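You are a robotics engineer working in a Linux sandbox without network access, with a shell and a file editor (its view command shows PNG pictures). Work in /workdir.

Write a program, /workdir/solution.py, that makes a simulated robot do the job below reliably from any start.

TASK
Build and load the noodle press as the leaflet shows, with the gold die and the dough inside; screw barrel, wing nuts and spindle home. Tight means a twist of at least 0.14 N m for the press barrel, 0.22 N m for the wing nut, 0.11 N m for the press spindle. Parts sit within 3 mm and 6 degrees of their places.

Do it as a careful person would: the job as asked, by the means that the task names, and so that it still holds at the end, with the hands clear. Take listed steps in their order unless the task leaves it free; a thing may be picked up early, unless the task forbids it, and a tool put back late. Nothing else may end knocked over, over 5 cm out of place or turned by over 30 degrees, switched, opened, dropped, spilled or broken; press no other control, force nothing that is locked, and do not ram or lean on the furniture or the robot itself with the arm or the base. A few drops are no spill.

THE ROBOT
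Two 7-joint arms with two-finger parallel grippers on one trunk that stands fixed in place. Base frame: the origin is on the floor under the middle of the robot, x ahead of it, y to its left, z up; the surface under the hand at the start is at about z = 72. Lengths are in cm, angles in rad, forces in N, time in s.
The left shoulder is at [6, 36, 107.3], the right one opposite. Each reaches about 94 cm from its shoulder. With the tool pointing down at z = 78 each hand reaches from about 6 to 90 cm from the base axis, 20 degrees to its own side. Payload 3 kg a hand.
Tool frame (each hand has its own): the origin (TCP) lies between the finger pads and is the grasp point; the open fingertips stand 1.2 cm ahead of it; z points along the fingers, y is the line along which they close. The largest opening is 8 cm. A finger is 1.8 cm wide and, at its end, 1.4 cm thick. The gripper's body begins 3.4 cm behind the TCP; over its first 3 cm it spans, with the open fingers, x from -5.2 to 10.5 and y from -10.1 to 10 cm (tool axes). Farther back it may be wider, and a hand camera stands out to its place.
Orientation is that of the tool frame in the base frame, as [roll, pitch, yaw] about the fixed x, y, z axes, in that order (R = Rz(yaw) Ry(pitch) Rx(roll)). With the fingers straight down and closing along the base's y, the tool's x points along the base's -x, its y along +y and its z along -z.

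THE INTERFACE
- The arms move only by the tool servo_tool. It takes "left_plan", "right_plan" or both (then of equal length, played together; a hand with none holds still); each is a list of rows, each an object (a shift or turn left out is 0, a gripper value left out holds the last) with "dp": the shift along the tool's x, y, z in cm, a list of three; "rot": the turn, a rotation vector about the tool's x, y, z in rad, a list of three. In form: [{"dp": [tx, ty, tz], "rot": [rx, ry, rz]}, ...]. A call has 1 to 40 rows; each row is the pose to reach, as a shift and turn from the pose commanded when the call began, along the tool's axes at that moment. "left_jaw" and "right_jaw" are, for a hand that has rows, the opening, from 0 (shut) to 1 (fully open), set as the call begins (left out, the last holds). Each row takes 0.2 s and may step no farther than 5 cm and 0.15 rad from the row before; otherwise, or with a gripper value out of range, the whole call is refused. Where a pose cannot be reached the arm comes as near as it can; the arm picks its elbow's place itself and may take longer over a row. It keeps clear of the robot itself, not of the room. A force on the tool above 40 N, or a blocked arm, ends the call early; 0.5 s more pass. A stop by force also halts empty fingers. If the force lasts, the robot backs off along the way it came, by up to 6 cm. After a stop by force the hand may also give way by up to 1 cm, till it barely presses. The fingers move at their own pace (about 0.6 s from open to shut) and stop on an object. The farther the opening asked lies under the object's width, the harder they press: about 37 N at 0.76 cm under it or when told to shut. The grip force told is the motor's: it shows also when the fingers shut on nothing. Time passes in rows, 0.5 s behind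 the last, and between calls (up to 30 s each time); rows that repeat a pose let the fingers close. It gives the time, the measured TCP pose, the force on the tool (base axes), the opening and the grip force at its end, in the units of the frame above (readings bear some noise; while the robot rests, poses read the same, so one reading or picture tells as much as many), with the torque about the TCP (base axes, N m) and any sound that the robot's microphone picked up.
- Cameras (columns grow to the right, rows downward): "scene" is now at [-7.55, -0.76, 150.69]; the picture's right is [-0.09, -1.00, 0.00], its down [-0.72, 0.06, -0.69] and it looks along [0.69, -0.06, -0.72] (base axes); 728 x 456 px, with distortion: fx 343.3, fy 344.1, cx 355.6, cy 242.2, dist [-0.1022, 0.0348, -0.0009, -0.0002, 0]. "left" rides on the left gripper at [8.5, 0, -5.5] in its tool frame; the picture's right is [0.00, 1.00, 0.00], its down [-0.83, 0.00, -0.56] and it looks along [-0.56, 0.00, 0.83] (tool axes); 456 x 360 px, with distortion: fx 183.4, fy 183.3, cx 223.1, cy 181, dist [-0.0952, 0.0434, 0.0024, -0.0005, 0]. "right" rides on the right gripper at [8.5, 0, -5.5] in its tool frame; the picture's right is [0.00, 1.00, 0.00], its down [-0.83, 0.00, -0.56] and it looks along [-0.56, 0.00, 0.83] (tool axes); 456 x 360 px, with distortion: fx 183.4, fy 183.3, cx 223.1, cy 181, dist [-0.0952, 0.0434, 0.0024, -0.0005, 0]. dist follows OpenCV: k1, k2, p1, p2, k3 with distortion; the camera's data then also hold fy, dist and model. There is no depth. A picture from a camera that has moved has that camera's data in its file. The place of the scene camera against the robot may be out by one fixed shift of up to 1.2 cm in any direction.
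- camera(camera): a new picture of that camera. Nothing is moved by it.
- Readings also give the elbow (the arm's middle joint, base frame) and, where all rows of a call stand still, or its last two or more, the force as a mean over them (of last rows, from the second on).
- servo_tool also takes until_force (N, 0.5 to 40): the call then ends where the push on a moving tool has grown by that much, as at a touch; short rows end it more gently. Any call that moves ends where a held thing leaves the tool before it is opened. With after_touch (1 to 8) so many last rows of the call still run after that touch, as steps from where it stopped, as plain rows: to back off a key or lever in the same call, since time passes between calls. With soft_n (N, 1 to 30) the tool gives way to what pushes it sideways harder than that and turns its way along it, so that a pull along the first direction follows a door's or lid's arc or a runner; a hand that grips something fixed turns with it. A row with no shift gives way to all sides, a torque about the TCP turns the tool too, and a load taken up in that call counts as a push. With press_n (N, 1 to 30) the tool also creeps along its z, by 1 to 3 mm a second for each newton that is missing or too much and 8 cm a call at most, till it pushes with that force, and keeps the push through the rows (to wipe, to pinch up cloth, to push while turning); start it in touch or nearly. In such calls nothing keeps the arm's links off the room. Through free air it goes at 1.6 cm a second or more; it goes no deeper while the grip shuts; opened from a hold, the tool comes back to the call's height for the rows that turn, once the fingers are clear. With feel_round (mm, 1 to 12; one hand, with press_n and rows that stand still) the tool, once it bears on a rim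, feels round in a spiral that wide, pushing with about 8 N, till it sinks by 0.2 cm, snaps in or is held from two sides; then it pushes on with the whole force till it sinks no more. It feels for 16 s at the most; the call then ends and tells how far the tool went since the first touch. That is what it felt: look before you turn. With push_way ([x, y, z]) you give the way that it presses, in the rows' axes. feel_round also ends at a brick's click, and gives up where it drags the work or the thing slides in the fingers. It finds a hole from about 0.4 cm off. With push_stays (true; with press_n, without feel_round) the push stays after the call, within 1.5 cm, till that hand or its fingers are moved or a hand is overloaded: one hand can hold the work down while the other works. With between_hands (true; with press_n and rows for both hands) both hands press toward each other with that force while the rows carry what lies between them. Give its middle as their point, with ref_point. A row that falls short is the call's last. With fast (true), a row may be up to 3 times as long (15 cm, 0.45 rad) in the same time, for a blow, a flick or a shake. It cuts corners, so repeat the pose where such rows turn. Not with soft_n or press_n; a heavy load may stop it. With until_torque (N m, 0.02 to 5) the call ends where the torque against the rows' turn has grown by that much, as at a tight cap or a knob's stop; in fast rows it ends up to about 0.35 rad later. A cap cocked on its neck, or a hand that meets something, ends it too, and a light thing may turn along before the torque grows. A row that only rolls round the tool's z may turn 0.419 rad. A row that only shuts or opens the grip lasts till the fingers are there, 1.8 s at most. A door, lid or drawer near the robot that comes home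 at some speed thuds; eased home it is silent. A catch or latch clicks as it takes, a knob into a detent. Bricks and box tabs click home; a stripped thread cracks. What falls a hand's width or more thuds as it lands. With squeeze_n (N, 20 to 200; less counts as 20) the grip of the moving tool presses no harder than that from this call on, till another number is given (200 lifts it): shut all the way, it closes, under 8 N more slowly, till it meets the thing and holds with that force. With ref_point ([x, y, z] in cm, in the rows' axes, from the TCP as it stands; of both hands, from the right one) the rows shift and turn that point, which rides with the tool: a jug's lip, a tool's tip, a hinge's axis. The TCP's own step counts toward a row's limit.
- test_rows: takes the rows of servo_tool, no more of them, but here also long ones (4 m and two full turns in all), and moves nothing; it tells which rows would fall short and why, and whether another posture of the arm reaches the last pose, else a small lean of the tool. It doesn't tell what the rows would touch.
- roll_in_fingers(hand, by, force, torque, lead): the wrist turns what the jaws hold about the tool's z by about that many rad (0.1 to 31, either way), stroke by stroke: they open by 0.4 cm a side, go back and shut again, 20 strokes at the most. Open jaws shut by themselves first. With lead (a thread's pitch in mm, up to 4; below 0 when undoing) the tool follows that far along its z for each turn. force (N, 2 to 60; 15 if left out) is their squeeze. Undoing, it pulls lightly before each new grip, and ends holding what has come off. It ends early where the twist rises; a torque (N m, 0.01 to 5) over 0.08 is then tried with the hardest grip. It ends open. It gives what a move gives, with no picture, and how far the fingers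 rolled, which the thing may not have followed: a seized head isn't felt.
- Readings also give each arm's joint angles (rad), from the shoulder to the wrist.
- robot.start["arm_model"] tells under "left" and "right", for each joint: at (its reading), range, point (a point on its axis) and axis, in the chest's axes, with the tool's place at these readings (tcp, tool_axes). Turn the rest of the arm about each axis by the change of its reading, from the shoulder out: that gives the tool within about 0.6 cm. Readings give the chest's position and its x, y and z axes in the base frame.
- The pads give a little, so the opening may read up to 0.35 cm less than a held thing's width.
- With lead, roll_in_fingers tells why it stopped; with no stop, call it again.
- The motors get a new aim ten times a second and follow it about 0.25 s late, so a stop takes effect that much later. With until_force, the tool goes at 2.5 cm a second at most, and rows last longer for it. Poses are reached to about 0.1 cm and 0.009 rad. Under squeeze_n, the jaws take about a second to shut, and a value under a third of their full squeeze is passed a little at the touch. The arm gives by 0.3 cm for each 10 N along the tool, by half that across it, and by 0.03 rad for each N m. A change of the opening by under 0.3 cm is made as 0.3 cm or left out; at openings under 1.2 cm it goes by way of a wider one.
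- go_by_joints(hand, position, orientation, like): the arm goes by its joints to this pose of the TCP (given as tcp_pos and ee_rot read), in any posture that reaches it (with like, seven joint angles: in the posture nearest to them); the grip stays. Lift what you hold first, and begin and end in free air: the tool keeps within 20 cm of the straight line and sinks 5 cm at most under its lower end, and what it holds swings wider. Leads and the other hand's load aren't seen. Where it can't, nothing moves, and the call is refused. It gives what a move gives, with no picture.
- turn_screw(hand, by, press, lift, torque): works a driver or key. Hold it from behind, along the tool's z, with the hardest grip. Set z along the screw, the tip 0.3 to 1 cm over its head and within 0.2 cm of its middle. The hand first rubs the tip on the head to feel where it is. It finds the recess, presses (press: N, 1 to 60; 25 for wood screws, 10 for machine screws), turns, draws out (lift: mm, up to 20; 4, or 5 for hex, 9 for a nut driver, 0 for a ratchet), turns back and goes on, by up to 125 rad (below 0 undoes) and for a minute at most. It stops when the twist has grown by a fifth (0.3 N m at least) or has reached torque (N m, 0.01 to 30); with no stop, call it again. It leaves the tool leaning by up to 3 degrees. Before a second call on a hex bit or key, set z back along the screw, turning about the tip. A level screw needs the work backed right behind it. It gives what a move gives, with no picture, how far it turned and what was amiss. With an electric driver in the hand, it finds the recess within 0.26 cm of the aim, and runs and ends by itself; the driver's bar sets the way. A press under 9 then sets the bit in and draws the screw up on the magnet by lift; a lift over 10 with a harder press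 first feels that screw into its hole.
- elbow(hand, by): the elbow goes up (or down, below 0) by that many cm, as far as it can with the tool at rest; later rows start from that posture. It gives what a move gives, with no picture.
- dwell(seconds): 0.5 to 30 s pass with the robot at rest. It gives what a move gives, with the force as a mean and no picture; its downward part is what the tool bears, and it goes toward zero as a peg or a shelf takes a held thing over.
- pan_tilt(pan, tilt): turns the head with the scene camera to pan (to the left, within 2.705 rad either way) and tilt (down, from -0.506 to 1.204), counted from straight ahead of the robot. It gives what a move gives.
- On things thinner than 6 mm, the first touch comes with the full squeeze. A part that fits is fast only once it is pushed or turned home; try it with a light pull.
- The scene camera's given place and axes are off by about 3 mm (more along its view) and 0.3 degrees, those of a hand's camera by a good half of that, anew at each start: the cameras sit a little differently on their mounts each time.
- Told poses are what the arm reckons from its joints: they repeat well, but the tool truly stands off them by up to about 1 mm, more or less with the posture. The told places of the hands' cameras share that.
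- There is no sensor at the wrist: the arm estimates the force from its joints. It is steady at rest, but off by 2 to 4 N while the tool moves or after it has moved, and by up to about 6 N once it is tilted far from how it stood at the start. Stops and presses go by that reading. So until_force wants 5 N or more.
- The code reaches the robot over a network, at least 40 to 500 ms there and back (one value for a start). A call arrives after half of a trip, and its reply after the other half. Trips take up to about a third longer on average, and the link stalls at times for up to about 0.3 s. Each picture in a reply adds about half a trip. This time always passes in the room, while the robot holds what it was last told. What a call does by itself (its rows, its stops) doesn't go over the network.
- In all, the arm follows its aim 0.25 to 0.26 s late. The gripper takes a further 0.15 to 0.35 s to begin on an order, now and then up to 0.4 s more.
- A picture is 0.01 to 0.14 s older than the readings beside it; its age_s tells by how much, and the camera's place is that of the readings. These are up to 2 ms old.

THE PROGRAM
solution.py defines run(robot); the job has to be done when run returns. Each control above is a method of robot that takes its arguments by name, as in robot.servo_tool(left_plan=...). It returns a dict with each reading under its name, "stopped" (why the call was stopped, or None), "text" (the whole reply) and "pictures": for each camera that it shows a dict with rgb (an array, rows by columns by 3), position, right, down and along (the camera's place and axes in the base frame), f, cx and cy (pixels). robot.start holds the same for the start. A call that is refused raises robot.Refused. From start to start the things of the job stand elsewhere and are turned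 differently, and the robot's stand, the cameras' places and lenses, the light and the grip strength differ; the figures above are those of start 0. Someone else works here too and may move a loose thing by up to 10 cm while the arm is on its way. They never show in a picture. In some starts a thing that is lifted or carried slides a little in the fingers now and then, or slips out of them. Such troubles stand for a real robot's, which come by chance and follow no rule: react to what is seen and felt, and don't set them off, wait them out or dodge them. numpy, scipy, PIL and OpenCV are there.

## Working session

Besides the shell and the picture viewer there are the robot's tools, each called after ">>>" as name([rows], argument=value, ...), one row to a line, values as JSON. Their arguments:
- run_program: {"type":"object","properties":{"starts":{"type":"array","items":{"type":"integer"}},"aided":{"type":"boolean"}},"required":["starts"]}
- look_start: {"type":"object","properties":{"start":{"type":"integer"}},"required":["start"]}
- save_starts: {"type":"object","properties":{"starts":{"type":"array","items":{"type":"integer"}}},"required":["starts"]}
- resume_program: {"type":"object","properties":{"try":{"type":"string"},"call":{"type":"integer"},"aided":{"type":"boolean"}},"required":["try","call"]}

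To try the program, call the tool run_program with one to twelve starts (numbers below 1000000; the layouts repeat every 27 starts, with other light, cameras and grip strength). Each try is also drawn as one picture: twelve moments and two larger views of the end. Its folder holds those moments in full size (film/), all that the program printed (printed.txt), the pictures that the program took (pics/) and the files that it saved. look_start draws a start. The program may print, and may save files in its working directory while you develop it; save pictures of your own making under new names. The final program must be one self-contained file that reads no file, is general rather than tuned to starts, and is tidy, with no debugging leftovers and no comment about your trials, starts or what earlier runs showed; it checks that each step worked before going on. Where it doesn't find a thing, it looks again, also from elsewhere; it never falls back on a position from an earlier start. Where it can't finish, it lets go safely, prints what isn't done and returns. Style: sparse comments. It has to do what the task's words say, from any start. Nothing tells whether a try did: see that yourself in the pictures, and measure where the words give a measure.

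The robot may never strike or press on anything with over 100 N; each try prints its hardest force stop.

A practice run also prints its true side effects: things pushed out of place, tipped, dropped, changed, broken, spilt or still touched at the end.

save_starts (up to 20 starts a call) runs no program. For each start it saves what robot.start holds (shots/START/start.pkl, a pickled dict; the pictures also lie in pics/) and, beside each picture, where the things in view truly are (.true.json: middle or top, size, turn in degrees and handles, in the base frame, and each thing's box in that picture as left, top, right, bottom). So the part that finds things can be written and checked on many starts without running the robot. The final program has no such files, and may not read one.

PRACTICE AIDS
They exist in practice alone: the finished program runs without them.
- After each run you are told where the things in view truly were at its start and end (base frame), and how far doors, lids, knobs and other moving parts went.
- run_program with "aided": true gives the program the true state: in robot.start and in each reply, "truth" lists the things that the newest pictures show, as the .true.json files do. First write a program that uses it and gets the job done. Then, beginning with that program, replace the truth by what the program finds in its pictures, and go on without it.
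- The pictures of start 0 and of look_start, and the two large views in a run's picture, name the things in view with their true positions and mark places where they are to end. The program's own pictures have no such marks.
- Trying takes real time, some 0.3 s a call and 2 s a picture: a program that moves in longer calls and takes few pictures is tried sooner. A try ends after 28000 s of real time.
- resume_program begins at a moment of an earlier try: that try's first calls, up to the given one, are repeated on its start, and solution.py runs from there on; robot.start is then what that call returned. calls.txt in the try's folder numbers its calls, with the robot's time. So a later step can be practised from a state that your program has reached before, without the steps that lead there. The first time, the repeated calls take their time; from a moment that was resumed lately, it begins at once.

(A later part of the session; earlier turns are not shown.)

>>> run_program(starts=[8,16,19,25,13,23,24,26,5,7,3,22], aided=true)

```text
start 8: the program ran to its end; ended at 1309 s after 547 calls; force stops 1, the hardest at 40 N; side effects: none; picture: runs/040_start8/film.png
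truly, at the start (base frame, cm): press bridge middle [82.0, 23.5, 74.6], turned -90.0 degrees; round-hole die middle [73.2, 21.8, 73.1], turned 156.0 degrees; noodle cup middle [70.0, -26.5, 74.4], turned 54.0 degrees; noodle dough roll middle [85.0, -35.5, 73.6], turned -170.0 degrees; piston middle [62.4, -12.1, 74.1], turned -114.0 degrees; press yoke middle [89.7, 13.7, 72.9], turned 84.0 degrees; press barrel middle [61.0, -24.6, 75.5], turned -76.0 degrees; wing nut middle [69.6, 1.1, 73.4], turned -90.0 degrees; wing nut middle [74.6, -15.8, 73.4], turned -3.0 degrees; press spindle middle [85.4, -14.9, 74.5], turned -117.0 degrees; ribbon die middle [64.0, 27.0, 73.1], turned -90.0 degrees; press stand middle [77.5, 2.0, 81.7], turned -90.0 degrees; noodle press kit board middle [73.0, 2.0, 73.7], turned -90.0 degrees
truly, at the end (base frame, cm): press bridge middle [76.8, -2.2, 80.0], turned -94.0 degrees; noodle cup middle [76.9, -2.1, 75.4], turned 77.0 degrees; piston middle [76.8, -2.2, 85.9], turned -116.0 degrees; press yoke middle [76.8, -2.2, 88.8], turned 86.0 degrees; press barrel middle [76.8, -2.2, 83.1], turned -45.0 degrees; wing nut middle [77.2, 4.8, 90.4], turned -141.0 degrees; wing nut middle [76.4, -9.2, 90.4], turned -3.0 degrees; press spindle middle [76.8, -2.2, 90.6], turned 48.0 degrees; pasta roller crank middle [26.9, -74.9, 88.2], turned to -0.0 degrees (shut 0.0, open 360.0); ribbon die middle [64.0, 27.0, 73.1], turned -90.0 degrees; table drawer twelve middle [21.7, -70.3, 67.1], slid to 0.0 (shut 0.0, open 27.0)
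truly, parts that move: table drawer twelve slides from 0 (shut) to 270 (open) mm: 0 at the start, 0 to 0 on the way, 0 at the end; pasta roller crank turns from 0 (shut) to 360 (open) degrees: -0 at the start, -0 to -0 on the way, -0 at the end
preparation: the fingers did not close on the nut as planned
preparation: the nut slipped in the fingers
bridge: the bridge slipped in the fingers
The press is built and loaded.
end at 1309 s

start 16: the program ran to its end; ended at 1108 s after 512 calls; force stops 0; side effects: none; picture: runs/040_start16/film.png
truly, at the start (base frame, cm): press bridge middle [82.0, 13.5, 74.6], turned -90.0 degrees; round-hole die middle [64.0, 9.0, 73.1], turned -90.0 degrees; noodle cup middle [64.8, -37.9, 74.4], turned -3.0 degrees; noodle dough roll middle [67.9, -16.2, 74.2], turned 104.0 degrees; piston middle [74.8, -32.7, 74.1], turned -163.0 degrees; press yoke middle [73.0, 13.5, 74.4], turned -90.0 degrees; press barrel middle [80.1, -39.4, 75.5], turned -177.0 degrees; wing nut middle [69.3, 7.1, 73.4], turned -88.0 degrees; wing nut middle [69.3, -23.4, 73.4], turned 53.0 degrees; press spindle middle [88.8, -43.4, 73.9], turned 33.0 degrees; ribbon die middle [64.0, 17.0, 73.1], turned -90.0 degrees; press stand middle [77.5, -8.0, 81.7], turned -90.0 degrees; noodle press kit board middle [73.0, -8.0, 73.7], turned -90.0 degrees
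truly, at the end (base frame, cm): press bridge middle [77.1, -9.7, 80.0], turned 80.0 degrees; noodle cup middle [77.0, -9.8, 75.4], turned -147.0 degrees; piston middle [77.2, -9.7, 85.9], turned -145.0 degrees; press yoke middle [77.2, -9.6, 88.8], turned -100.0 degrees; press barrel middle [77.1, -9.7, 83.1], turned 24.0 degrees; wing nut middle [78.3, -2.8, 90.4], turned 1.0 degrees; wing nut middle [75.9, -16.6, 90.4], turned 172.0 degrees; press spindle middle [77.2, -9.6, 90.6], turned 10.0 degrees; pasta roller crank middle [26.9, -84.9, 88.2], turned to -0.0 degrees (shut 0.0, open 360.0)
truly, parts that move: pasta roller crank turns from 0 (shut) to 360 (open) degrees: -0 at the start, -0 to -0 on the way, -0 at the end
The press is built and loaded.
end at 1108 s

start 19: the program ran to its end; ended at 929 s after 425 calls; force stops 0; side effects: none; picture: runs/040_start19/film.png
truly, at the start (base frame, cm): press bridge middle [82.0, 18.5, 74.6], turned -90.0 degrees; round-hole die middle [67.3, -1.2, 73.1], turned -81.0 degrees; noodle cup middle [81.8, -23.5, 74.4], turned -14.0 degrees; noodle dough roll middle [70.1, -42.7, 73.6], turned -16.0 degrees; piston middle [65.3, -7.7, 74.1], turned 26.0 degrees; press yoke middle [73.0, 18.5, 74.4], turned -90.0 degrees; press barrel middle [80.4, -38.8, 74.9], turned 100.0 degrees; wing nut middle [89.8, 12.4, 72.8], turned -149.0 degrees; wing nut middle [86.7, -11.6, 73.4], turned 91.0 degrees; press spindle middle [62.9, -16.8, 74.5], turned -74.0 degrees; ribbon die middle [64.0, 22.0, 73.1], turned -90.0 degrees; noodle press kit board middle [73.0, -3.0, 73.7], turned -90.0 degrees; press stand middle [77.5, -3.0, 81.7], turned -90.0 degrees
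truly, at the end (base frame, cm): press bridge middle [75.8, -2.7, 80.0], turned 76.0 degrees; noodle cup middle [75.8, -2.7, 75.4], turned 171.0 degrees; piston middle [75.9, -2.7, 85.9], turned -21.0 degrees; press yoke middle [75.9, -2.7, 88.8], turned -104.0 degrees; press barrel middle [75.8, -2.7, 83.1], turned -52.0 degrees; wing nut middle [77.5, 4.1, 90.4], turned -153.0 degrees; wing nut middle [74.1, -9.5, 90.4], turned 178.0 degrees; press spindle middle [75.9, -2.7, 90.6], turned 61.0 degrees; pasta roller crank middle [26.9, -79.9, 88.2], turned to -0.0 degrees (shut 0.0, open 360.0)
truly, parts that move: pasta roller crank turns from 0 (shut) to 360 (open) degrees: -0 at the start, -0 to -0 on the way, -0 at the end
nut: the nut slipped in the fingers
The press is built and loaded.
end at 929 s

start 25: the program ran to its end; ended at 1169 s after 470 calls; force stops 0; side effects: noodle dough broken; picture: runs/040_start25/film.png
truly, at the start (base frame, cm): press bridge middle [82.0, 18.5, 74.6], turned -90.0 degrees; round-hole die middle [65.4, 16.2, 73.1], turned -104.0 degrees; noodle cup middle [61.6, -28.2, 74.4], turned -173.0 degrees; noodle dough roll middle [71.8, -38.6, 73.4], turned 175.0 degrees; piston middle [87.7, -36.2, 73.8], turned 138.0 degrees; press yoke middle [63.2, 19.2, 73.7], turned 179.0 degrees; press barrel middle [72.1, -27.6, 75.5], turned 40.0 degrees; wing nut middle [63.5, 6.3, 73.4], turned 11.0 degrees; wing nut middle [72.9, -15.8, 73.4], turned -24.0 degrees; press spindle middle [81.7, -16.4, 74.5], turned -6.0 degrees; ribbon die middle [64.1, 22.5, 73.1], turned -89.0 degrees; press stand middle [77.5, -3.0, 81.7], turned -90.0 degrees; noodle press kit board middle [73.0, -3.0, 73.7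], turned -90.0 degrees
truly, at the end (base frame, cm): press bridge middle [77.4, -3.0, 80.0], turned 82.0 degrees; noodle cup middle [77.4, -3.0, 75.4], turned 11.0 degrees; piston middle [77.4, -3.0, 85.9], turned 163.0 degrees; press yoke middle [77.4, -2.9, 88.8], turned -97.0 degrees; press barrel middle [77.4, -3.0, 83.1], turned -122.0 degrees; wing nut middle [78.3, 4.0, 90.4], turned 54.0 degrees; wing nut middle [67.9, -16.0, 73.3], turned -17.0 degrees; press spindle middle [82.2, -16.4, 74.5], turned -14.0 degrees; pasta roller crank middle [26.9, -79.9, 88.2], turned to -0.0 degrees (shut 0.0, open 360.0)
truly, parts that move: pasta roller crank turns from 0 (shut) to 360 (open) degrees: -0 at the start, -0 to -0 on the way, -0 at the end
bridge: the bridge slipped in the fingers
nut: the nut slipped in the fingers
nut: there is no way to take the nut
nut: there is no way to take the nut
nut: there is no way to take the nut
nut: there is no way to take the nut
nut: there is no way to take the nut
nut: there is no way to take the nut
nut: there is no way to take the nut
nut: there is no way to take the nut
nut: there is no way to take the nut
nut: there is no way to take the nut
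nut: there is no way to take the nut
nut: there is no way to take the nut
Not done: nut, spindle
end at 1169 s

start 13: the program ran to its end; ended at 1026 s after 487 calls; force stops 0; side effects: none; picture: runs/040_start13/film.png
truly, at the start (base frame, cm): press bridge middle [80.0, 17.0, 74.1], turned 2.0 degrees; round-hole die middle [89.2, 15.0, 72.8], turned 145.0 degrees; noodle cup middle [73.3, -33.8, 74.4], turned 146.0 degrees; noodle dough roll middle [80.7, -34.1, 74.2], turned -120.0 degrees; piston middle [66.3, -15.1, 74.1], turned 157.0 degrees; press yoke middle [65.9, 17.6, 73.9], turned 94.0 degrees; press barrel middle [63.0, -39.5, 74.9], turned 0.0 degrees; wing nut middle [64.3, -4.9, 73.4], turned -70.0 degrees; wing nut middle [75.6, -23.7, 73.4], turned -139.0 degrees; press spindle middle [61.7, -26.8, 74.5], turned -110.0 degrees; ribbon die middle [64.0, 22.0, 73.1], turned -90.0 degrees; noodle press kit board middle [73.0, -3.0, 73.7], turned -90.0 degrees; press stand middle [77.5, -3.0, 81.7], turned -90.0 degrees
truly, at the end (base frame, cm): press bridge middle [77.4, -2.9, 80.0], turned -96.0 degrees; noodle cup middle [77.4, -2.8, 75.4], turned -67.0 degrees; piston middle [77.4, -2.8, 85.9], turned 164.0 degrees; press yoke middle [77.4, -2.8, 88.8], turned 85.0 degrees; press barrel middle [77.4, -2.9, 83.1], turned 66.0 degrees; wing nut middle [78.0, 4.1, 90.4], turned 43.0 degrees; wing nut middle [76.8, -9.8, 90.4], turned 175.0 degrees; press spindle middle [77.4, -2.8, 90.6], turned 79.0 degrees; pasta roller crank middle [26.9, -79.9, 88.2], turned to -0.0 degrees (shut 0.0, open 360.0)
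truly, parts that move: pasta roller crank turns from 0 (shut) to 360 (open) degrees: -0 at the start, -0 to -0 on the way, -0 at the end
yoke: the yoke slipped in the fingers
The press is built and loaded.
end at 1026 s

start 23: the program ran to its end; ended at 1093 s after 496 calls; force stops 0; side effects: none; picture: runs/040_start23/film.png
truly, at the start (base frame, cm): press bridge middle [79.8, 17.2, 74.6], turned 44.0 degrees; noodle cup middle [66.9, -17.0, 74.4], turned 78.0 degrees; noodle dough roll middle [68.2, -8.0, 74.2], turned -87.0 degrees; piston middle [75.4, -26.8, 74.1], turned 96.0 degrees; press yoke middle [62.7, 14.2, 74.2], turned -72.0 degrees; press barrel middle [78.0, -36.6, 75.3], turned 117.0 degrees; wing nut middle [69.1, 1.3, 73.4], turned -95.0 degrees; wing nut middle [58.9, -20.3, 73.4], turned -179.0 degrees; press spindle middle [57.8, -13.2, 74.5], turned 115.0 degrees; ribbon die middle [64.0, 22.0, 73.1], turned -90.0 degrees; noodle press kit board middle [73.0, -3.0, 73.7], turned -90.0 degrees; press stand middle [77.5, -3.0, 81.7], turned -90.0 degrees
truly, at the end (base frame, cm): press bridge middle [77.5, -3.0, 80.0], turned 89.0 degrees; noodle cup middle [77.7, -3.0, 75.4], turned 104.0 degrees; piston middle [77.6, -3.1, 85.9], turned 120.0 degrees; press yoke middle [77.6, -3.1, 88.8], turned -91.0 degrees; press barrel middle [77.5, -3.0, 83.1], turned 142.0 degrees; wing nut middle [77.6, 3.9, 90.4], turned 45.0 degrees; wing nut middle [77.5, -10.0, 90.4], turned 174.0 degrees; press spindle middle [74.6, -21.0, 75.7], turned 170.0 degrees; pasta roller crank middle [26.9, -79.9, 88.2], turned to -0.0 degrees (shut 0.0, open 360.0)
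truly, parts that move: pasta roller crank turns from 0 (shut) to 360 (open) degrees: -0 at the start, -0 to -0 on the way, -0 at the end
spindle: the spindle slipped in the fingers
spindle: the spindle slipped in the fingers
spindle: there is no way to take the spindle
spindle: there is no way to take the spindle
spindle: there is no way to take the spindle
spindle: there is no way to take the spindle
spindle: there is no way to take the spindle
spindle: there is no way to take the spindle
spindle: there is no way to take the spindle
spindle: there is no way to take the spindle
spindle: there is no way to take the spindle
spindle: there is no way to take the spindle
spindle: there is no way to take the spindle
Not done: spindle
end at 1092 s

start 24: the program ran to its end; ended at 1181 s after 468 calls; force stops 0; side effects: none; picture: runs/040_start24/film.png
truly, at the start (base frame, cm): press bridge middle [82.0, 13.5, 74.6], turned -90.0 degrees; round-hole die middle [70.4, 11.4, 73.1], turned 1.0 degrees; noodle cup middle [64.6, -39.4, 74.4], turned 80.0 degrees; noodle dough roll middle [60.7, -8.4, 74.2], turned -20.0 degrees; piston middle [71.2, -39.7, 74.1], turned 101.0 degrees; press yoke middle [63.0, 11.1, 73.2], turned 46.0 degrees; press barrel middle [72.8, -26.1, 75.5], turned -76.0 degrees; wing nut middle [86.1, -7.9, 73.4], turned 78.0 degrees; wing nut middle [62.5, -16.3, 73.4], turned -152.0 degrees; press spindle middle [82.1, -43.0, 73.5], turned 126.0 degrees; ribbon die middle [63.9, 17.1, 73.1], turned -90.0 degrees; noodle press kit board middle [73.0, -8.0, 73.7], turned -90.0 degrees; press stand middle [77.5, -8.0, 81.7], turned -90.0 degrees
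truly, at the end (base frame, cm): press bridge middle [76.0, -10.0, 80.0], turned 89.0 degrees; noodle cup middle [76.0, -10.1, 75.4], turned -89.0 degrees; piston middle [76.0, -10.0, 85.9], turned 129.0 degrees; press yoke middle [76.0, -10.1, 88.8], turned 90.0 degrees; press barrel middle [76.0, -10.0, 83.1], turned 115.0 degrees; wing nut middle [85.2, -0.5, 73.3], turned 60.0 degrees; wing nut middle [62.6, -16.3, 73.4], turned -152.0 degrees; press spindle middle [82.0, -43.0, 73.4], turned 124.0 degrees; pasta roller crank middle [26.9, -84.9, 88.2], turned to -0.0 degrees (shut 0.0, open 360.0)
truly, parts that move: pasta roller crank turns from 0 (shut) to 360 (open) degrees: -0 at the start, -0 to -0 on the way, -0 at the end
preparation: the fingers did not get down beside the nut
preparation: the fingers did not get down beside the nut
preparation: the fingers did not get down beside the nut
preparation: the nut slipped in the fingers
preparation: there is no way to take the nut
preparation: there is no way to take the nut
preparation: there is no way to take the nut
preparation: there is no way to take the nut
nut: there is no way to take the nut
nut: there is no way to take the nut
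nut: there is no way to take the nut
nut: there is no way to take the nut
nut: there is no way to take the nut
nut: there is no way to take the nut
nut: there is no way to take the nut
nut: there is no way to take the nut
nut: there is no way to take the nut
nut: there is no way to take the nut
nut: there is no way to take the nut
nut: there is no way to take the nut
nut: there is no way to take the nut
Not done: nut, nut, spindle
end at 1180 s

start 26: the program ran to its end; ended at 1214 s after 414 calls; force stops 0; side effects: none; picture: runs/040_start26/film.png
truly, at the start (base frame, cm): press bridge middle [82.0, 13.5, 74.6], turned -90.0 degrees; round-hole die middle [66.0, 7.6, 73.1], turned 103.0 degrees; noodle cup middle [58.3, -39.6, 74.4], turned -134.0 degrees; noodle dough roll middle [87.6, -10.9, 74.2], turned 20.0 degrees; piston middle [57.3, -2.0, 73.9], turned -42.0 degrees; press yoke middle [73.0, 13.5, 74.4], turned -90.0 degrees; press barrel middle [86.7, -39.4, 75.4], turned -7.0 degrees; wing nut middle [67.9, 0.4, 73.4], turned 162.0 degrees; wing nut middle [59.2, 3.7, 73.4], turned 164.0 degrees; press spindle middle [76.2, -47.9, 73.9], turned 147.0 degrees; ribbon die middle [64.0, 17.0, 73.1], turned -90.0 degrees; press stand middle [77.5, -8.0, 81.7], turned -90.0 degrees; noodle press kit board middle [73.0, -8.0, 73.7], turned -90.0 degrees
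truly, at the end (base frame, cm): press bridge middle [77.4, -10.9, 80.0], turned 94.0 degrees; noodle cup middle [77.5, -10.8, 75.4], turned -103.0 degrees; piston middle [77.4, -10.9, 85.9], turned -59.0 degrees; press yoke middle [77.4, -10.9, 88.8], turned -85.0 degrees; press barrel middle [77.4, -10.9, 83.1], turned 23.0 degrees; wing nut middle [63.4, -1.5, 73.3], turned -171.0 degrees; wing nut middle [59.4, 3.6, 73.4], turned 164.0 degrees; press spindle middle [76.2, -47.9, 73.9], turned 147.0 degrees; pasta roller crank middle [26.9, -84.9, 88.2], turned to -0.0 degrees (shut 0.0, open 360.0)
truly, parts that move: pasta roller crank turns from 0 (shut) to 360 (open) degrees: -0 at the start, -0 to -0 on the way, -0 at the end
nut: the nut slipped in the fingers
nut: there is no way to take the nut
nut: there is no way to take the nut
nut: there is no way to take the nut
nut: there is no way to take the nut
nut: there is no way to take the nut
nut: there is no way to take the nut
nut: there is no way to take the nut
nut: there is no way to take the nut
nut: there is no way to take the nut
nut: there is no way to take the nut
nut: there is no way to take the nut
nut: there is no way to take the nut
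Not done: nut, nut, spindle
end at 1213 s

start 5: the program ran to its end; ended at 1204 s after 535 calls; force stops 0; side effects: none; picture: runs/040_start5/film.png
truly, at the start (base frame, cm): press bridge middle [82.0, 13.5, 74.6], turned -90.0 degrees; round-hole die middle [87.3, 13.6, 73.1], turned 145.0 degrees; noodle cup middle [88.7, -12.7, 74.3], turned 14.0 degrees; noodle dough roll middle [60.7, -10.9, 74.2], turned 42.0 degrees; piston middle [69.0, -23.5, 74.1], turned 93.0 degrees; press yoke middle [63.2, 10.2, 73.7], turned -19.0 degrees; press barrel middle [59.7, -1.4, 75.5], turned -128.0 degrees; wing nut middle [66.6, -0.2, 73.4], turned 65.0 degrees; wing nut middle [76.1, 14.7, 73.4], turned 86.0 degrees; press spindle middle [84.8, -45.1, 73.9], turned -65.0 degrees; ribbon die middle [64.0, 17.0, 73.1], turned -90.0 degrees; noodle press kit board middle [73.0, -8.0, 73.7], turned -90.0 degrees; press stand middle [77.5, -8.0, 81.7], turned -90.0 degrees
truly, at the end (base frame, cm): press bridge middle [75.0, -5.7, 80.0], turned 75.0 degrees; noodle cup middle [75.1, -5.6, 75.4], turned -167.0 degrees; piston middle [75.0, -5.6, 85.9], turned 105.0 degrees; press yoke middle [75.1, -5.7, 88.8], turned 76.0 degrees; press barrel middle [75.0, -5.7, 83.1], turned 48.0 degrees; wing nut middle [73.3, -12.5, 90.4], turned -5.0 degrees; wing nut middle [76.8, 1.1, 90.4], turned 6.0 degrees; press spindle middle [75.1, -5.7, 90.6], turned -2.0 degrees; pasta roller crank middle [26.9, -84.9, 88.2], turned to -0.0 degrees (shut 0.0, open 360.0)
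truly, parts that move: pasta roller crank turns from 0 (shut) to 360 (open) degrees: -0 at the start, -0 to -0 on the way, -0 at the end
preparation: the nut slipped in the fingers
yoke: the yoke slipped in the fingers
nut: there is no way to take the nut
nut: there is no way to take the nut
nut: there is no way to take the nut
The press is built and loaded.
end at 1203 s

start 7: the program ran to its end; ended at 1535 s after 815 calls; force stops 1, the hardest at 51 N; side effects: none; picture: runs/040_start7/film.png
truly, at the start (base frame, cm): press bridge middle [82.0, 13.5, 74.6], turned -90.0 degrees; round-hole die middle [62.7, -3.7, 73.1], turned 148.0 degrees; noodle cup middle [63.5, -40.7, 74.3], turned 12.0 degrees; noodle dough roll middle [58.5, -31.3, 74.2], turned -34.0 degrees; piston middle [56.6, -19.7, 73.8], turned -100.0 degrees; press yoke middle [65.3, 4.1, 73.2], turned 101.0 degrees; press barrel middle [84.8, -24.1, 75.5], turned 6.0 degrees; wing nut middle [89.7, -9.3, 72.8], turned -167.0 degrees; wing nut middle [56.5, 8.1, 72.8], turned 170.0 degrees; press spindle middle [75.6, -37.4, 74.5], turned 77.0 degrees; ribbon die middle [64.0, 17.0, 73.1], turned -90.0 degrees; noodle press kit board middle [73.0, -8.0, 73.7], turned -90.0 degrees; press stand middle [77.5, -8.0, 81.7], turned -90.0 degrees
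truly, at the end (base frame, cm): press bridge middle [77.1, -10.2, 80.0], turned 92.0 degrees; noodle cup middle [77.1, -10.3, 75.4], turned 36.0 degrees; press yoke middle [75.5, -10.1, 87.9], turned 79.0 degrees; press barrel middle [77.1, -10.2, 83.2], turned 47.0 degrees; wing nut middle [62.7, -10.8, 73.4], turned -120.0 degrees; wing nut middle [56.5, 8.1, 72.8], turned 170.0 degrees; press spindle middle [75.6, -37.4, 74.5], turned 77.0 degrees; pasta roller crank middle [26.9, -84.9, 88.2], turned to -0.0 degrees (shut 0.0, open 360.0)
truly, parts that move: pasta roller crank turns from 0 (shut) to 360 (open) degrees: -0 at the start, -0 to -0 on the way, -0 at the end
preparation: the arm was stopped: stopped in row 3 (right hand): the arm was blocked; the commanded pose is now the measured one
preparation: the arm was stopped: stopped in row 4 (right hand): the arm was blocked (hand on something outside); the commanded pose is now the measured one
preparation: the arm was stopped: stopped in row 4 (right hand): the arm was blocked (hand on something outside); the commanded pose is now the measured one
yoke: the yoke slipped in the fingers
yoke: the yoke is not in its place
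yoke: the arm was stopped: stopped in row 2 (right hand): the force on the tool passed its limit at 51 N (the readings are from after the stop); the commanded pose is now the measured one
yoke: the yoke was not found
yoke: the yoke was not found
yoke: the yoke was not found
yoke: the yoke was not found
yoke: the yoke was not found
yoke: the yoke was not found
yoke: the yoke was not found
yoke: the yoke was not found
yoke: the yoke was not found
yoke: the yoke was not found
Not done: yoke, nut, nut, spindle
end at 1534 s

start 3: the program ran to its end; ended at 1238 s after 525 calls; force stops 0; side effects: none; picture: runs/040_start3/film.png
truly, at the start (base frame, cm): press bridge middle [82.0, 18.5, 74.6], turned -90.0 degrees; round-hole die middle [64.6, 16.5, 73.1], turned -89.0 degrees; noodle cup middle [68.5, -26.1, 74.4], turned -170.0 degrees; noodle dough roll middle [85.4, -38.6, 73.6], turned 91.0 degrees; piston middle [61.0, -35.9, 73.9], turned 118.0 degrees; press yoke middle [67.1, 14.5, 73.7], turned 35.0 degrees; press barrel middle [56.3, -27.2, 75.3], turned -116.0 degrees; wing nut middle [62.3, -4.4, 73.4], turned 21.0 degrees; wing nut middle [68.0, -11.3, 73.4], turned 108.0 degrees; press spindle middle [61.4, -12.0, 74.5], turned -150.0 degrees; ribbon die middle [64.0, 22.0, 73.1], turned -90.0 degrees
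truly, at the end (base frame, cm): press bridge middle [77.5, -3.0, 80.0], turned 82.0 degrees; noodle cup middle [77.3, -2.9, 75.4], turned 4.0 degrees; piston middle [77.5, -3.0, 85.9], turned 149.0 degrees; press yoke middle [77.5, -3.0, 88.8], turned -97.0 degrees; press barrel middle [77.5, -3.0, 83.1], turned 67.0 degrees; wing nut middle [78.5, 3.9, 90.4], turned 40.0 degrees; wing nut middle [76.5, -9.9, 90.4], turned 178.0 degrees; press spindle middle [77.5, -3.0, 90.6], turned 61.0 degrees; pasta roller crank middle [26.9, -79.9, 88.2], turned to -0.0 degrees (shut 0.0, open 360.0)
truly, parts that move: pasta roller crank turns from 0 (shut) to 360 (open) degrees: -0 at the start, -0 to -0 on the way, -0 at the end
bridge: the bridge slipped in the fingers
barrel: the barrel is not tight
The press is built and loaded.
end at 1238 s

start 22: the program ran to its end; ended at 930 s after 469 calls; force stops 0; side effects: none; picture: runs/040_start22/film.png
truly, at the start (base frame, cm): press bridge middle [82.0, 23.5, 74.6], turned -90.0 degrees; round-hole die middle [63.2, 16.0, 73.1], turned 163.0 degrees; noodle cup middle [78.8, -31.6, 74.2], turned 162.0 degrees; noodle dough roll middle [59.3, -11.9, 74.2], turned 120.0 degrees; piston middle [61.4, -28.1, 74.1], turned -97.0 degrees; press yoke middle [64.2, 23.2, 73.2], turned 172.0 degrees; press barrel middle [69.7, -17.9, 75.5], turned -153.0 degrees; wing nut middle [69.4, 8.0, 73.4], turned 92.0 degrees; wing nut middle [66.1, -8.2, 73.4], turned 74.0 degrees; press spindle middle [88.4, -26.2, 74.5], turned -96.0 degrees; ribbon die middle [64.0, 27.0, 73.1], turned -90.0 degrees; noodle press kit board middle [73.0, 2.0, 73.7], turned -90.0 degrees; press stand middle [77.5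, 2.0, 81.7], turned -90.0 degrees
truly, at the end (base frame, cm): press bridge middle [76.3, -1.3, 80.0], turned -96.0 degrees; noodle cup middle [76.3, -1.3, 75.4], turned -68.0 degrees; piston middle [76.3, -1.3, 85.9], turned -82.0 degrees; press yoke middle [76.3, -1.3, 88.8], turned -95.0 degrees; press barrel middle [76.3, -1.3, 83.1], turned -136.0 degrees; wing nut middle [76.9, 5.6, 90.4], turned 45.0 degrees; wing nut middle [75.7, -8.3, 90.4], turned -174.0 degrees; press spindle middle [76.3, -1.3, 90.6], turned 45.0 degrees; pasta roller crank middle [26.9, -74.9, 88.2], turned to -0.0 degrees (shut 0.0, open 360.0); ribbon die middle [64.0, 27.0, 73.1], turned -90.0 degrees; table drawer twelve middle [21.7, -70.3, 67.1], slid to 0.0 (shut 0.0, open 27.0)
truly, parts that move: pasta roller crank turns from 0 (shut) to 360 (open) degrees: -0 at the start, -0 to -0 on the way, -0 at the end; table drawer twelve slides from 0 (shut) to 270 (open) mm: 0 at the start, 0 to 0 on the way, 0 at the end
die: the die is not in its place
nut: the nut slipped in the fingers
nut: the nut slipped in the fingers
The press is built and loaded.
end at 929 s
```

```bash
cd /workdir; wc -l src/*.py; cat src/10_geometry.py src/20_shapes.py
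```

```text
    95 src/10_geometry.py
   146 src/20_shapes.py
    53 src/30_body.py
   383 src/40_planning.py
   192 src/50_view.py
   191 src/55_find.py
   239 src/60_hand.py
   244 src/70_cell.py
   318 src/75_handling.py
   241 src/80_steps.py
  2102 total
"""Builds and loads the noodle press. Lengths in cm, angles in rad, poses as 4 x 4 matrices in the base frame."""
import itertools
from collections import namedtuple
from functools import cached_property

import cv2
import numpy as np
from scipy.spatial.transform import Rotation

X, Y, Z = np.eye(3)
DOWN = np.diag([-1.0, 1.0, -1.0])
TABLE, TABLE_EDGE = 72.0, 54.0


class Trouble(Exception):
    """A step did not work this time."""


class Lost(Trouble):
    """Things are not where they were thought to be."""


# ---------------------------------------------------------------- geometry

def turn(vector):
    vector = np.asarray(vector, float)
    return Rotation.from_rotvec(vector.reshape(-1, 3)).as_matrix().reshape(vector.shape[:-1] + (3, 3))


def rotvec(R):
    return Rotation.from_matrix(R[..., :3, :3]).as_rotvec()


def pose(p=(0, 0, 0), R=np.eye(3)):
    p, R = np.asarray(p, float), np.asarray(R, float)
    T = np.zeros(np.broadcast_shapes(p.shape[:-1], R.shape[:-2]) + (4, 4))
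    T[..., :3, :3], T[..., :3, 3], T[..., 3, 3] = R, p, 1
    return T


def inv(T):
    return np.linalg.inv(T)


def carry(T, points):
    return points @ np.swapaxes(T[..., :3, :3], -1, -2) + T[..., None, :3, 3]


def shifted(T, by):
    return pose(T[..., :3, 3] + by, T[..., :3, :3])


def spin(angle):
    return pose(R=turn(np.multiply.outer(angle, Z)))


def dot(a, b):
    return np.sum(a * b, -1)


def norm(v):
    return np.linalg.norm(v, axis=-1)


def unit(v):
    return v / np.maximum(norm(v), 1e-9)[..., None]


def across(v, axis):
    return v - dot(v, axis)[..., None] * axis


def level(angle):
    return np.stack([np.cos(angle), np.sin(angle), np.zeros_like(angle, float)], -1)


def wrap(angle, period=2 * np.pi):
    return (angle + period / 2) % period - period / 2


def swing(a, b):
    """Rotation vector of the shortest turn from direction a to direction b."""
    axis = np.cross(a, b)
    axis = np.where(norm(axis)[..., None] > 1e-6, axis, np.cross(a, [0.6, 0.8, 0]))
    return unit(axis) * np.arccos(np.clip(dot(a, b), -1, 1))[..., None]


def heading(T):
    return np.arctan2(T[..., 1, 0], T[..., 0, 0])


def tool(p, yaw, lean=(0, 0, 0)):
    return pose(p, turn(lean) @ turn(np.multiply.outer(yaw, Z)) @ DOWN)


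# ---------------------------------------------------------------- shapes of the kit

class Solid:
    """A convex prism along its frame's z; a round one may taper."""

    def __init__(self, outline, z0, z1, frame=pose(), taper=1.0, is_round=False):
        outline = np.asarray(outline, float)
        low = np.c_[outline * taper, np.full(len(outline), z0)]
        high = np.c_[outline, np.full(len(outline), z1)]
        sides = unit(np.cross(np.roll(high, -1, 0) - high, high - low))
        edges = []
        for i in range(len(outline)):
            j = (i + 1) % len(outline)
            edges += [(high[i], high[j], sides[i], Z, True), (low[i], low[j], sides[i], -Z, True),
                      (low[j], high[j], sides[i], sides[j], not is_round)]
        self.edges = [(*carry(frame, np.array(e[:2])), frame[:3, :3] @ e[2], frame[:3, :3] @ e[3], e[4]) for e in edges]
        self.normals = np.vstack([sides, Z, -Z]) @ frame[:3, :3].T
        self.offsets = dot(self.normals, carry(frame, np.vstack([high, high[0], low[0]])))
        self.corners = carry(frame, np.vstack([low, high]))
        lo, hi = high.min(0) - [0, 0, z1 - z0], high.max(0)
        self.to_local, self.half, self.is_round = inv(frame @ pose((lo + hi) / 2)), (hi - lo) / 2, is_round

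    def inside(self, count):
        middle = self.corners.mean(0)
        rim = (self.corners + np.multiply.outer([0, 0.25, 0.5, 0.75], np.roll(self.corners, 1, 0) - self.corners)).reshape(-1, 3)
        return middle + 0.7 * (rim[::1 + len(rim) // count] - middle)

    def distance(self, points):
        q = np.abs(carry(self.to_local, points))
        q = np.c_[np.hypot(q[:, 0], q[:, 1]), q[:, 2]] - self.half[1:] if self.is_round else q - self.half
        return norm(np.maximum(q, 0)) + np.minimum(q.max(1), 0)

    def hides(self, points, eye, grown):
        gap = points @ self.normals.T - self.offsets - grown
        rate = (eye - points) @ self.normals.T
        t = -gap / np.where(np.abs(rate) < 1e-9, 1e-9, rate)
        return np.where(rate < -1e-9, t, 0).max(1).clip(0) < np.where(rate < -1e-9, 1, t).min(1)


def ring(r, n=24):
    return r * level(np.arange(n) * 2 * np.pi / n)[:, :2]


def disc(r, z0, z1, x=0.0, r0=None):
    return Solid(ring(r * 1.005), z0, z1, pose([x, 0, 0]), (r0 or r) / r, True)


def slab(sx, sy, z0, z1, x=0.0, y=0.0):
    return Solid(np.array([[1, 1], [-1, 1], [-1, -1], [1, -1]]) * [sx / 2, sy / 2], z0, z1, pose([x, y, 0]))


def mouth(r, z, x=0.0, facing=1):
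    """The edge of a hole in a flat face."""
    points = np.c_[ring(r * 1.015, 12) + [x, 0], np.full(12, z)]
    return [(a, b, facing * Z, facing * Z, True) for a, b in zip(points, np.roll(points, -1, 0))]


class Shape:
    def __init__(self, solids, mouths=(), spacing=0.4, tinted=1):
        self.solids = solids
        rows = []
        for a, b, n1, n2, sharp in sum([s.edges for s in solids] + list(mouths), []):
            count = max(1, round(norm(b - a) / spacing))
            for k in range(count):
                rows.append([*(a + (b - a) * (k + 0.5) / count), *unit(b - a), *n1, *n2, sharp, norm(b - a) / count])
        rows = np.array(rows)
        self.points, self.tangents, self.faces1, self.faces2 = (rows[:, i:i + 3] for i in (0, 3, 6, 9))
        self.sharp, self.lengths = rows[:, 12] > 0, rows[:, 13]
        self.corners = np.vstack([s.corners for s in solids])
        self.radius = norm(self.corners).max()
        self.core = np.vstack([solid.inside(33 // tinted) for solid in solids[:tinted]])
        chosen, gap = [], np.full(len(rows), 9.0)
        while gap.max() > 1.0:
            chosen.append(self.points[gap.argmax()])
            gap = np.minimum(gap, norm(self.points - chosen[-1]))
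        self.hull = np.array(chosen)


def wing(side):
    outline = np.array([(0.7, 0.2), (1.1, 0.3), (1.9, 1.1), (1.9, 2.1), (1.2, 2.1), (0.7, 1.2)]) - [0, 1.05]
    return Solid(outline, -0.17, 0.17, spin(np.pi * (side < 0)) @ pose(R=turn(X * np.pi / 2)))


def holes(r, z0, z1, xs=(0,)):
    return [mouth(r, z, x, facing) for x in xs for z, facing in ((z0, -1), (z1, 1))]


POST = 7.0
SHAPES = {
    'board': Shape([slab(63.9, 29.9, -0.6, 0)], spacing=2),
    'rails': Shape([slab(0.96, 15.9, 0, 1.2, x) for x in (-4.5, 4.5)], spacing=1),
    'block': Shape([slab(5, 5, 0, 2.75)], [mouth(0.69, 2.75)]),
    'leaflet': Shape([slab(44, 19.3, 0, 0.5, y=9.3),
                      Solid([(22, 30), (-22, 30), (-22, 0), (22, 0)], -0.3, 0.4, pose(R=turn(X * 1.1)))], spacing=3),
    'stand': Shape([slab(19.92, 10.92, 0, 1.2), disc(2.9, 1.1, 1.2)]
                   + [disc(r, z0, z1, x) for x in (-POST, POST)
                      for r, z0, z1 in ((0.93, 1.2, 6.55), (0.64, 6.55, 15.55), (0.36, 15.55, 18.25))], spacing=0.6),
    'cup': Shape([disc(2.86, -1.85, 1.75, r0=2.5)], [mouth(2.58, 1.75)]),
    'bridge': Shape([slab(17.56, 5.78, -0.8, 0.15), disc(2.16, 0.15, 0.75)],
                    [mouth(1.85, 0.75), *holes(0.71, -0.8, 0.15, (-POST, POST))], spacing=0.6),
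    'die': Shape([disc(1.76, -0.5, 0.42)]),
    'ribbon die': Shape([disc(1.76, -0.5, 0.42)]),
    'barrel': Shape([disc(2.65, -2.9, -1.65), disc(2.04, -1.65, 2.87)], [mouth(1.77, 2.87), mouth(2.2, -2.9, facing=-1)], tinted=2),
    'dough': Shape([disc(1.43, -1.55, 1.4)]),
    'piston': Shape([disc(1.6, -1.45, -0.5), disc(0.87, -0.5, 1.38)]),
    'yoke': Shape([slab(17.54, 2.97, -0.6, 0.55)], holes(0.46, -0.6, 0.55, (-POST, POST)) + holes(0.63, -0.6, 0.55), spacing=0.6),
    'nut': Shape([disc(0.8, -1.05, 0.06), wing(1), wing(-1)], holes(0.4, -1.05, 0.06), spacing=0.3, tinted=3),
    'spindle': Shape([Solid(ring(2.24, 6)[:, ::-1] * [-1, 1], 1.58, 3.1), disc(0.52, -3.1, 1.58)]),
    'elbow room': Shape([disc(6, -2, 2)], spacing=3),
    'pads': Shape([slab(1.73, 0.92, -0.47, 1.04, y=y) for y in (-4.46, 4.46)], spacing=0.2),
    'finger': Shape([slab(1.8, 1.45, -0.5, 1.1, y=0.68),
                     Solid([(1.4, 0.1), (0.9, -0.4), (2.1, -3.5), (3.7, -3.5), (3.0, -1.5)], -0.95, 0.95, pose(R=np.array([Y, Z, X]).T))]),
}


class Thing:
    def __init__(self, kind, T):
        self.kind, self.shape, self.T = kind, SHAPES[kind], T
        self.tried_grasps, self.confirmed = [], False

    @property
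    def p(self):
        return self.T[:3, 3]

    @property
    def up(self):
        """The vertical in the thing's own axes."""
        return self.T[2, :3]


def clearance(balls, things):
    """The least gap between each set of balls (x, y, z, r) and the things."""
    flat = balls.reshape(-1, 4)
    gaps = np.full(len(flat), 3.0)
    for thing in things:
        corners = carry(thing.T, thing.shape.corners)
        near = np.flatnonzero(flat[:, 2] - flat[:, 3] < corners[:, 2].max() + 3)
        outside = np.maximum(corners.min(0) - flat[near, :3], flat[near, :3] - corners.max(0)).max(1)
        near = near[outside < flat[near, 3] + 3]
        if len(near):
            local = carry(inv(thing.T), flat[near, :3])
            for solid in thing.shape.solids:
                gaps[near] = np.minimum(gaps[near], solid.distance(local) - flat[near, 3])
    return gaps.reshape(balls.shape[:-1]).min(-1)
```

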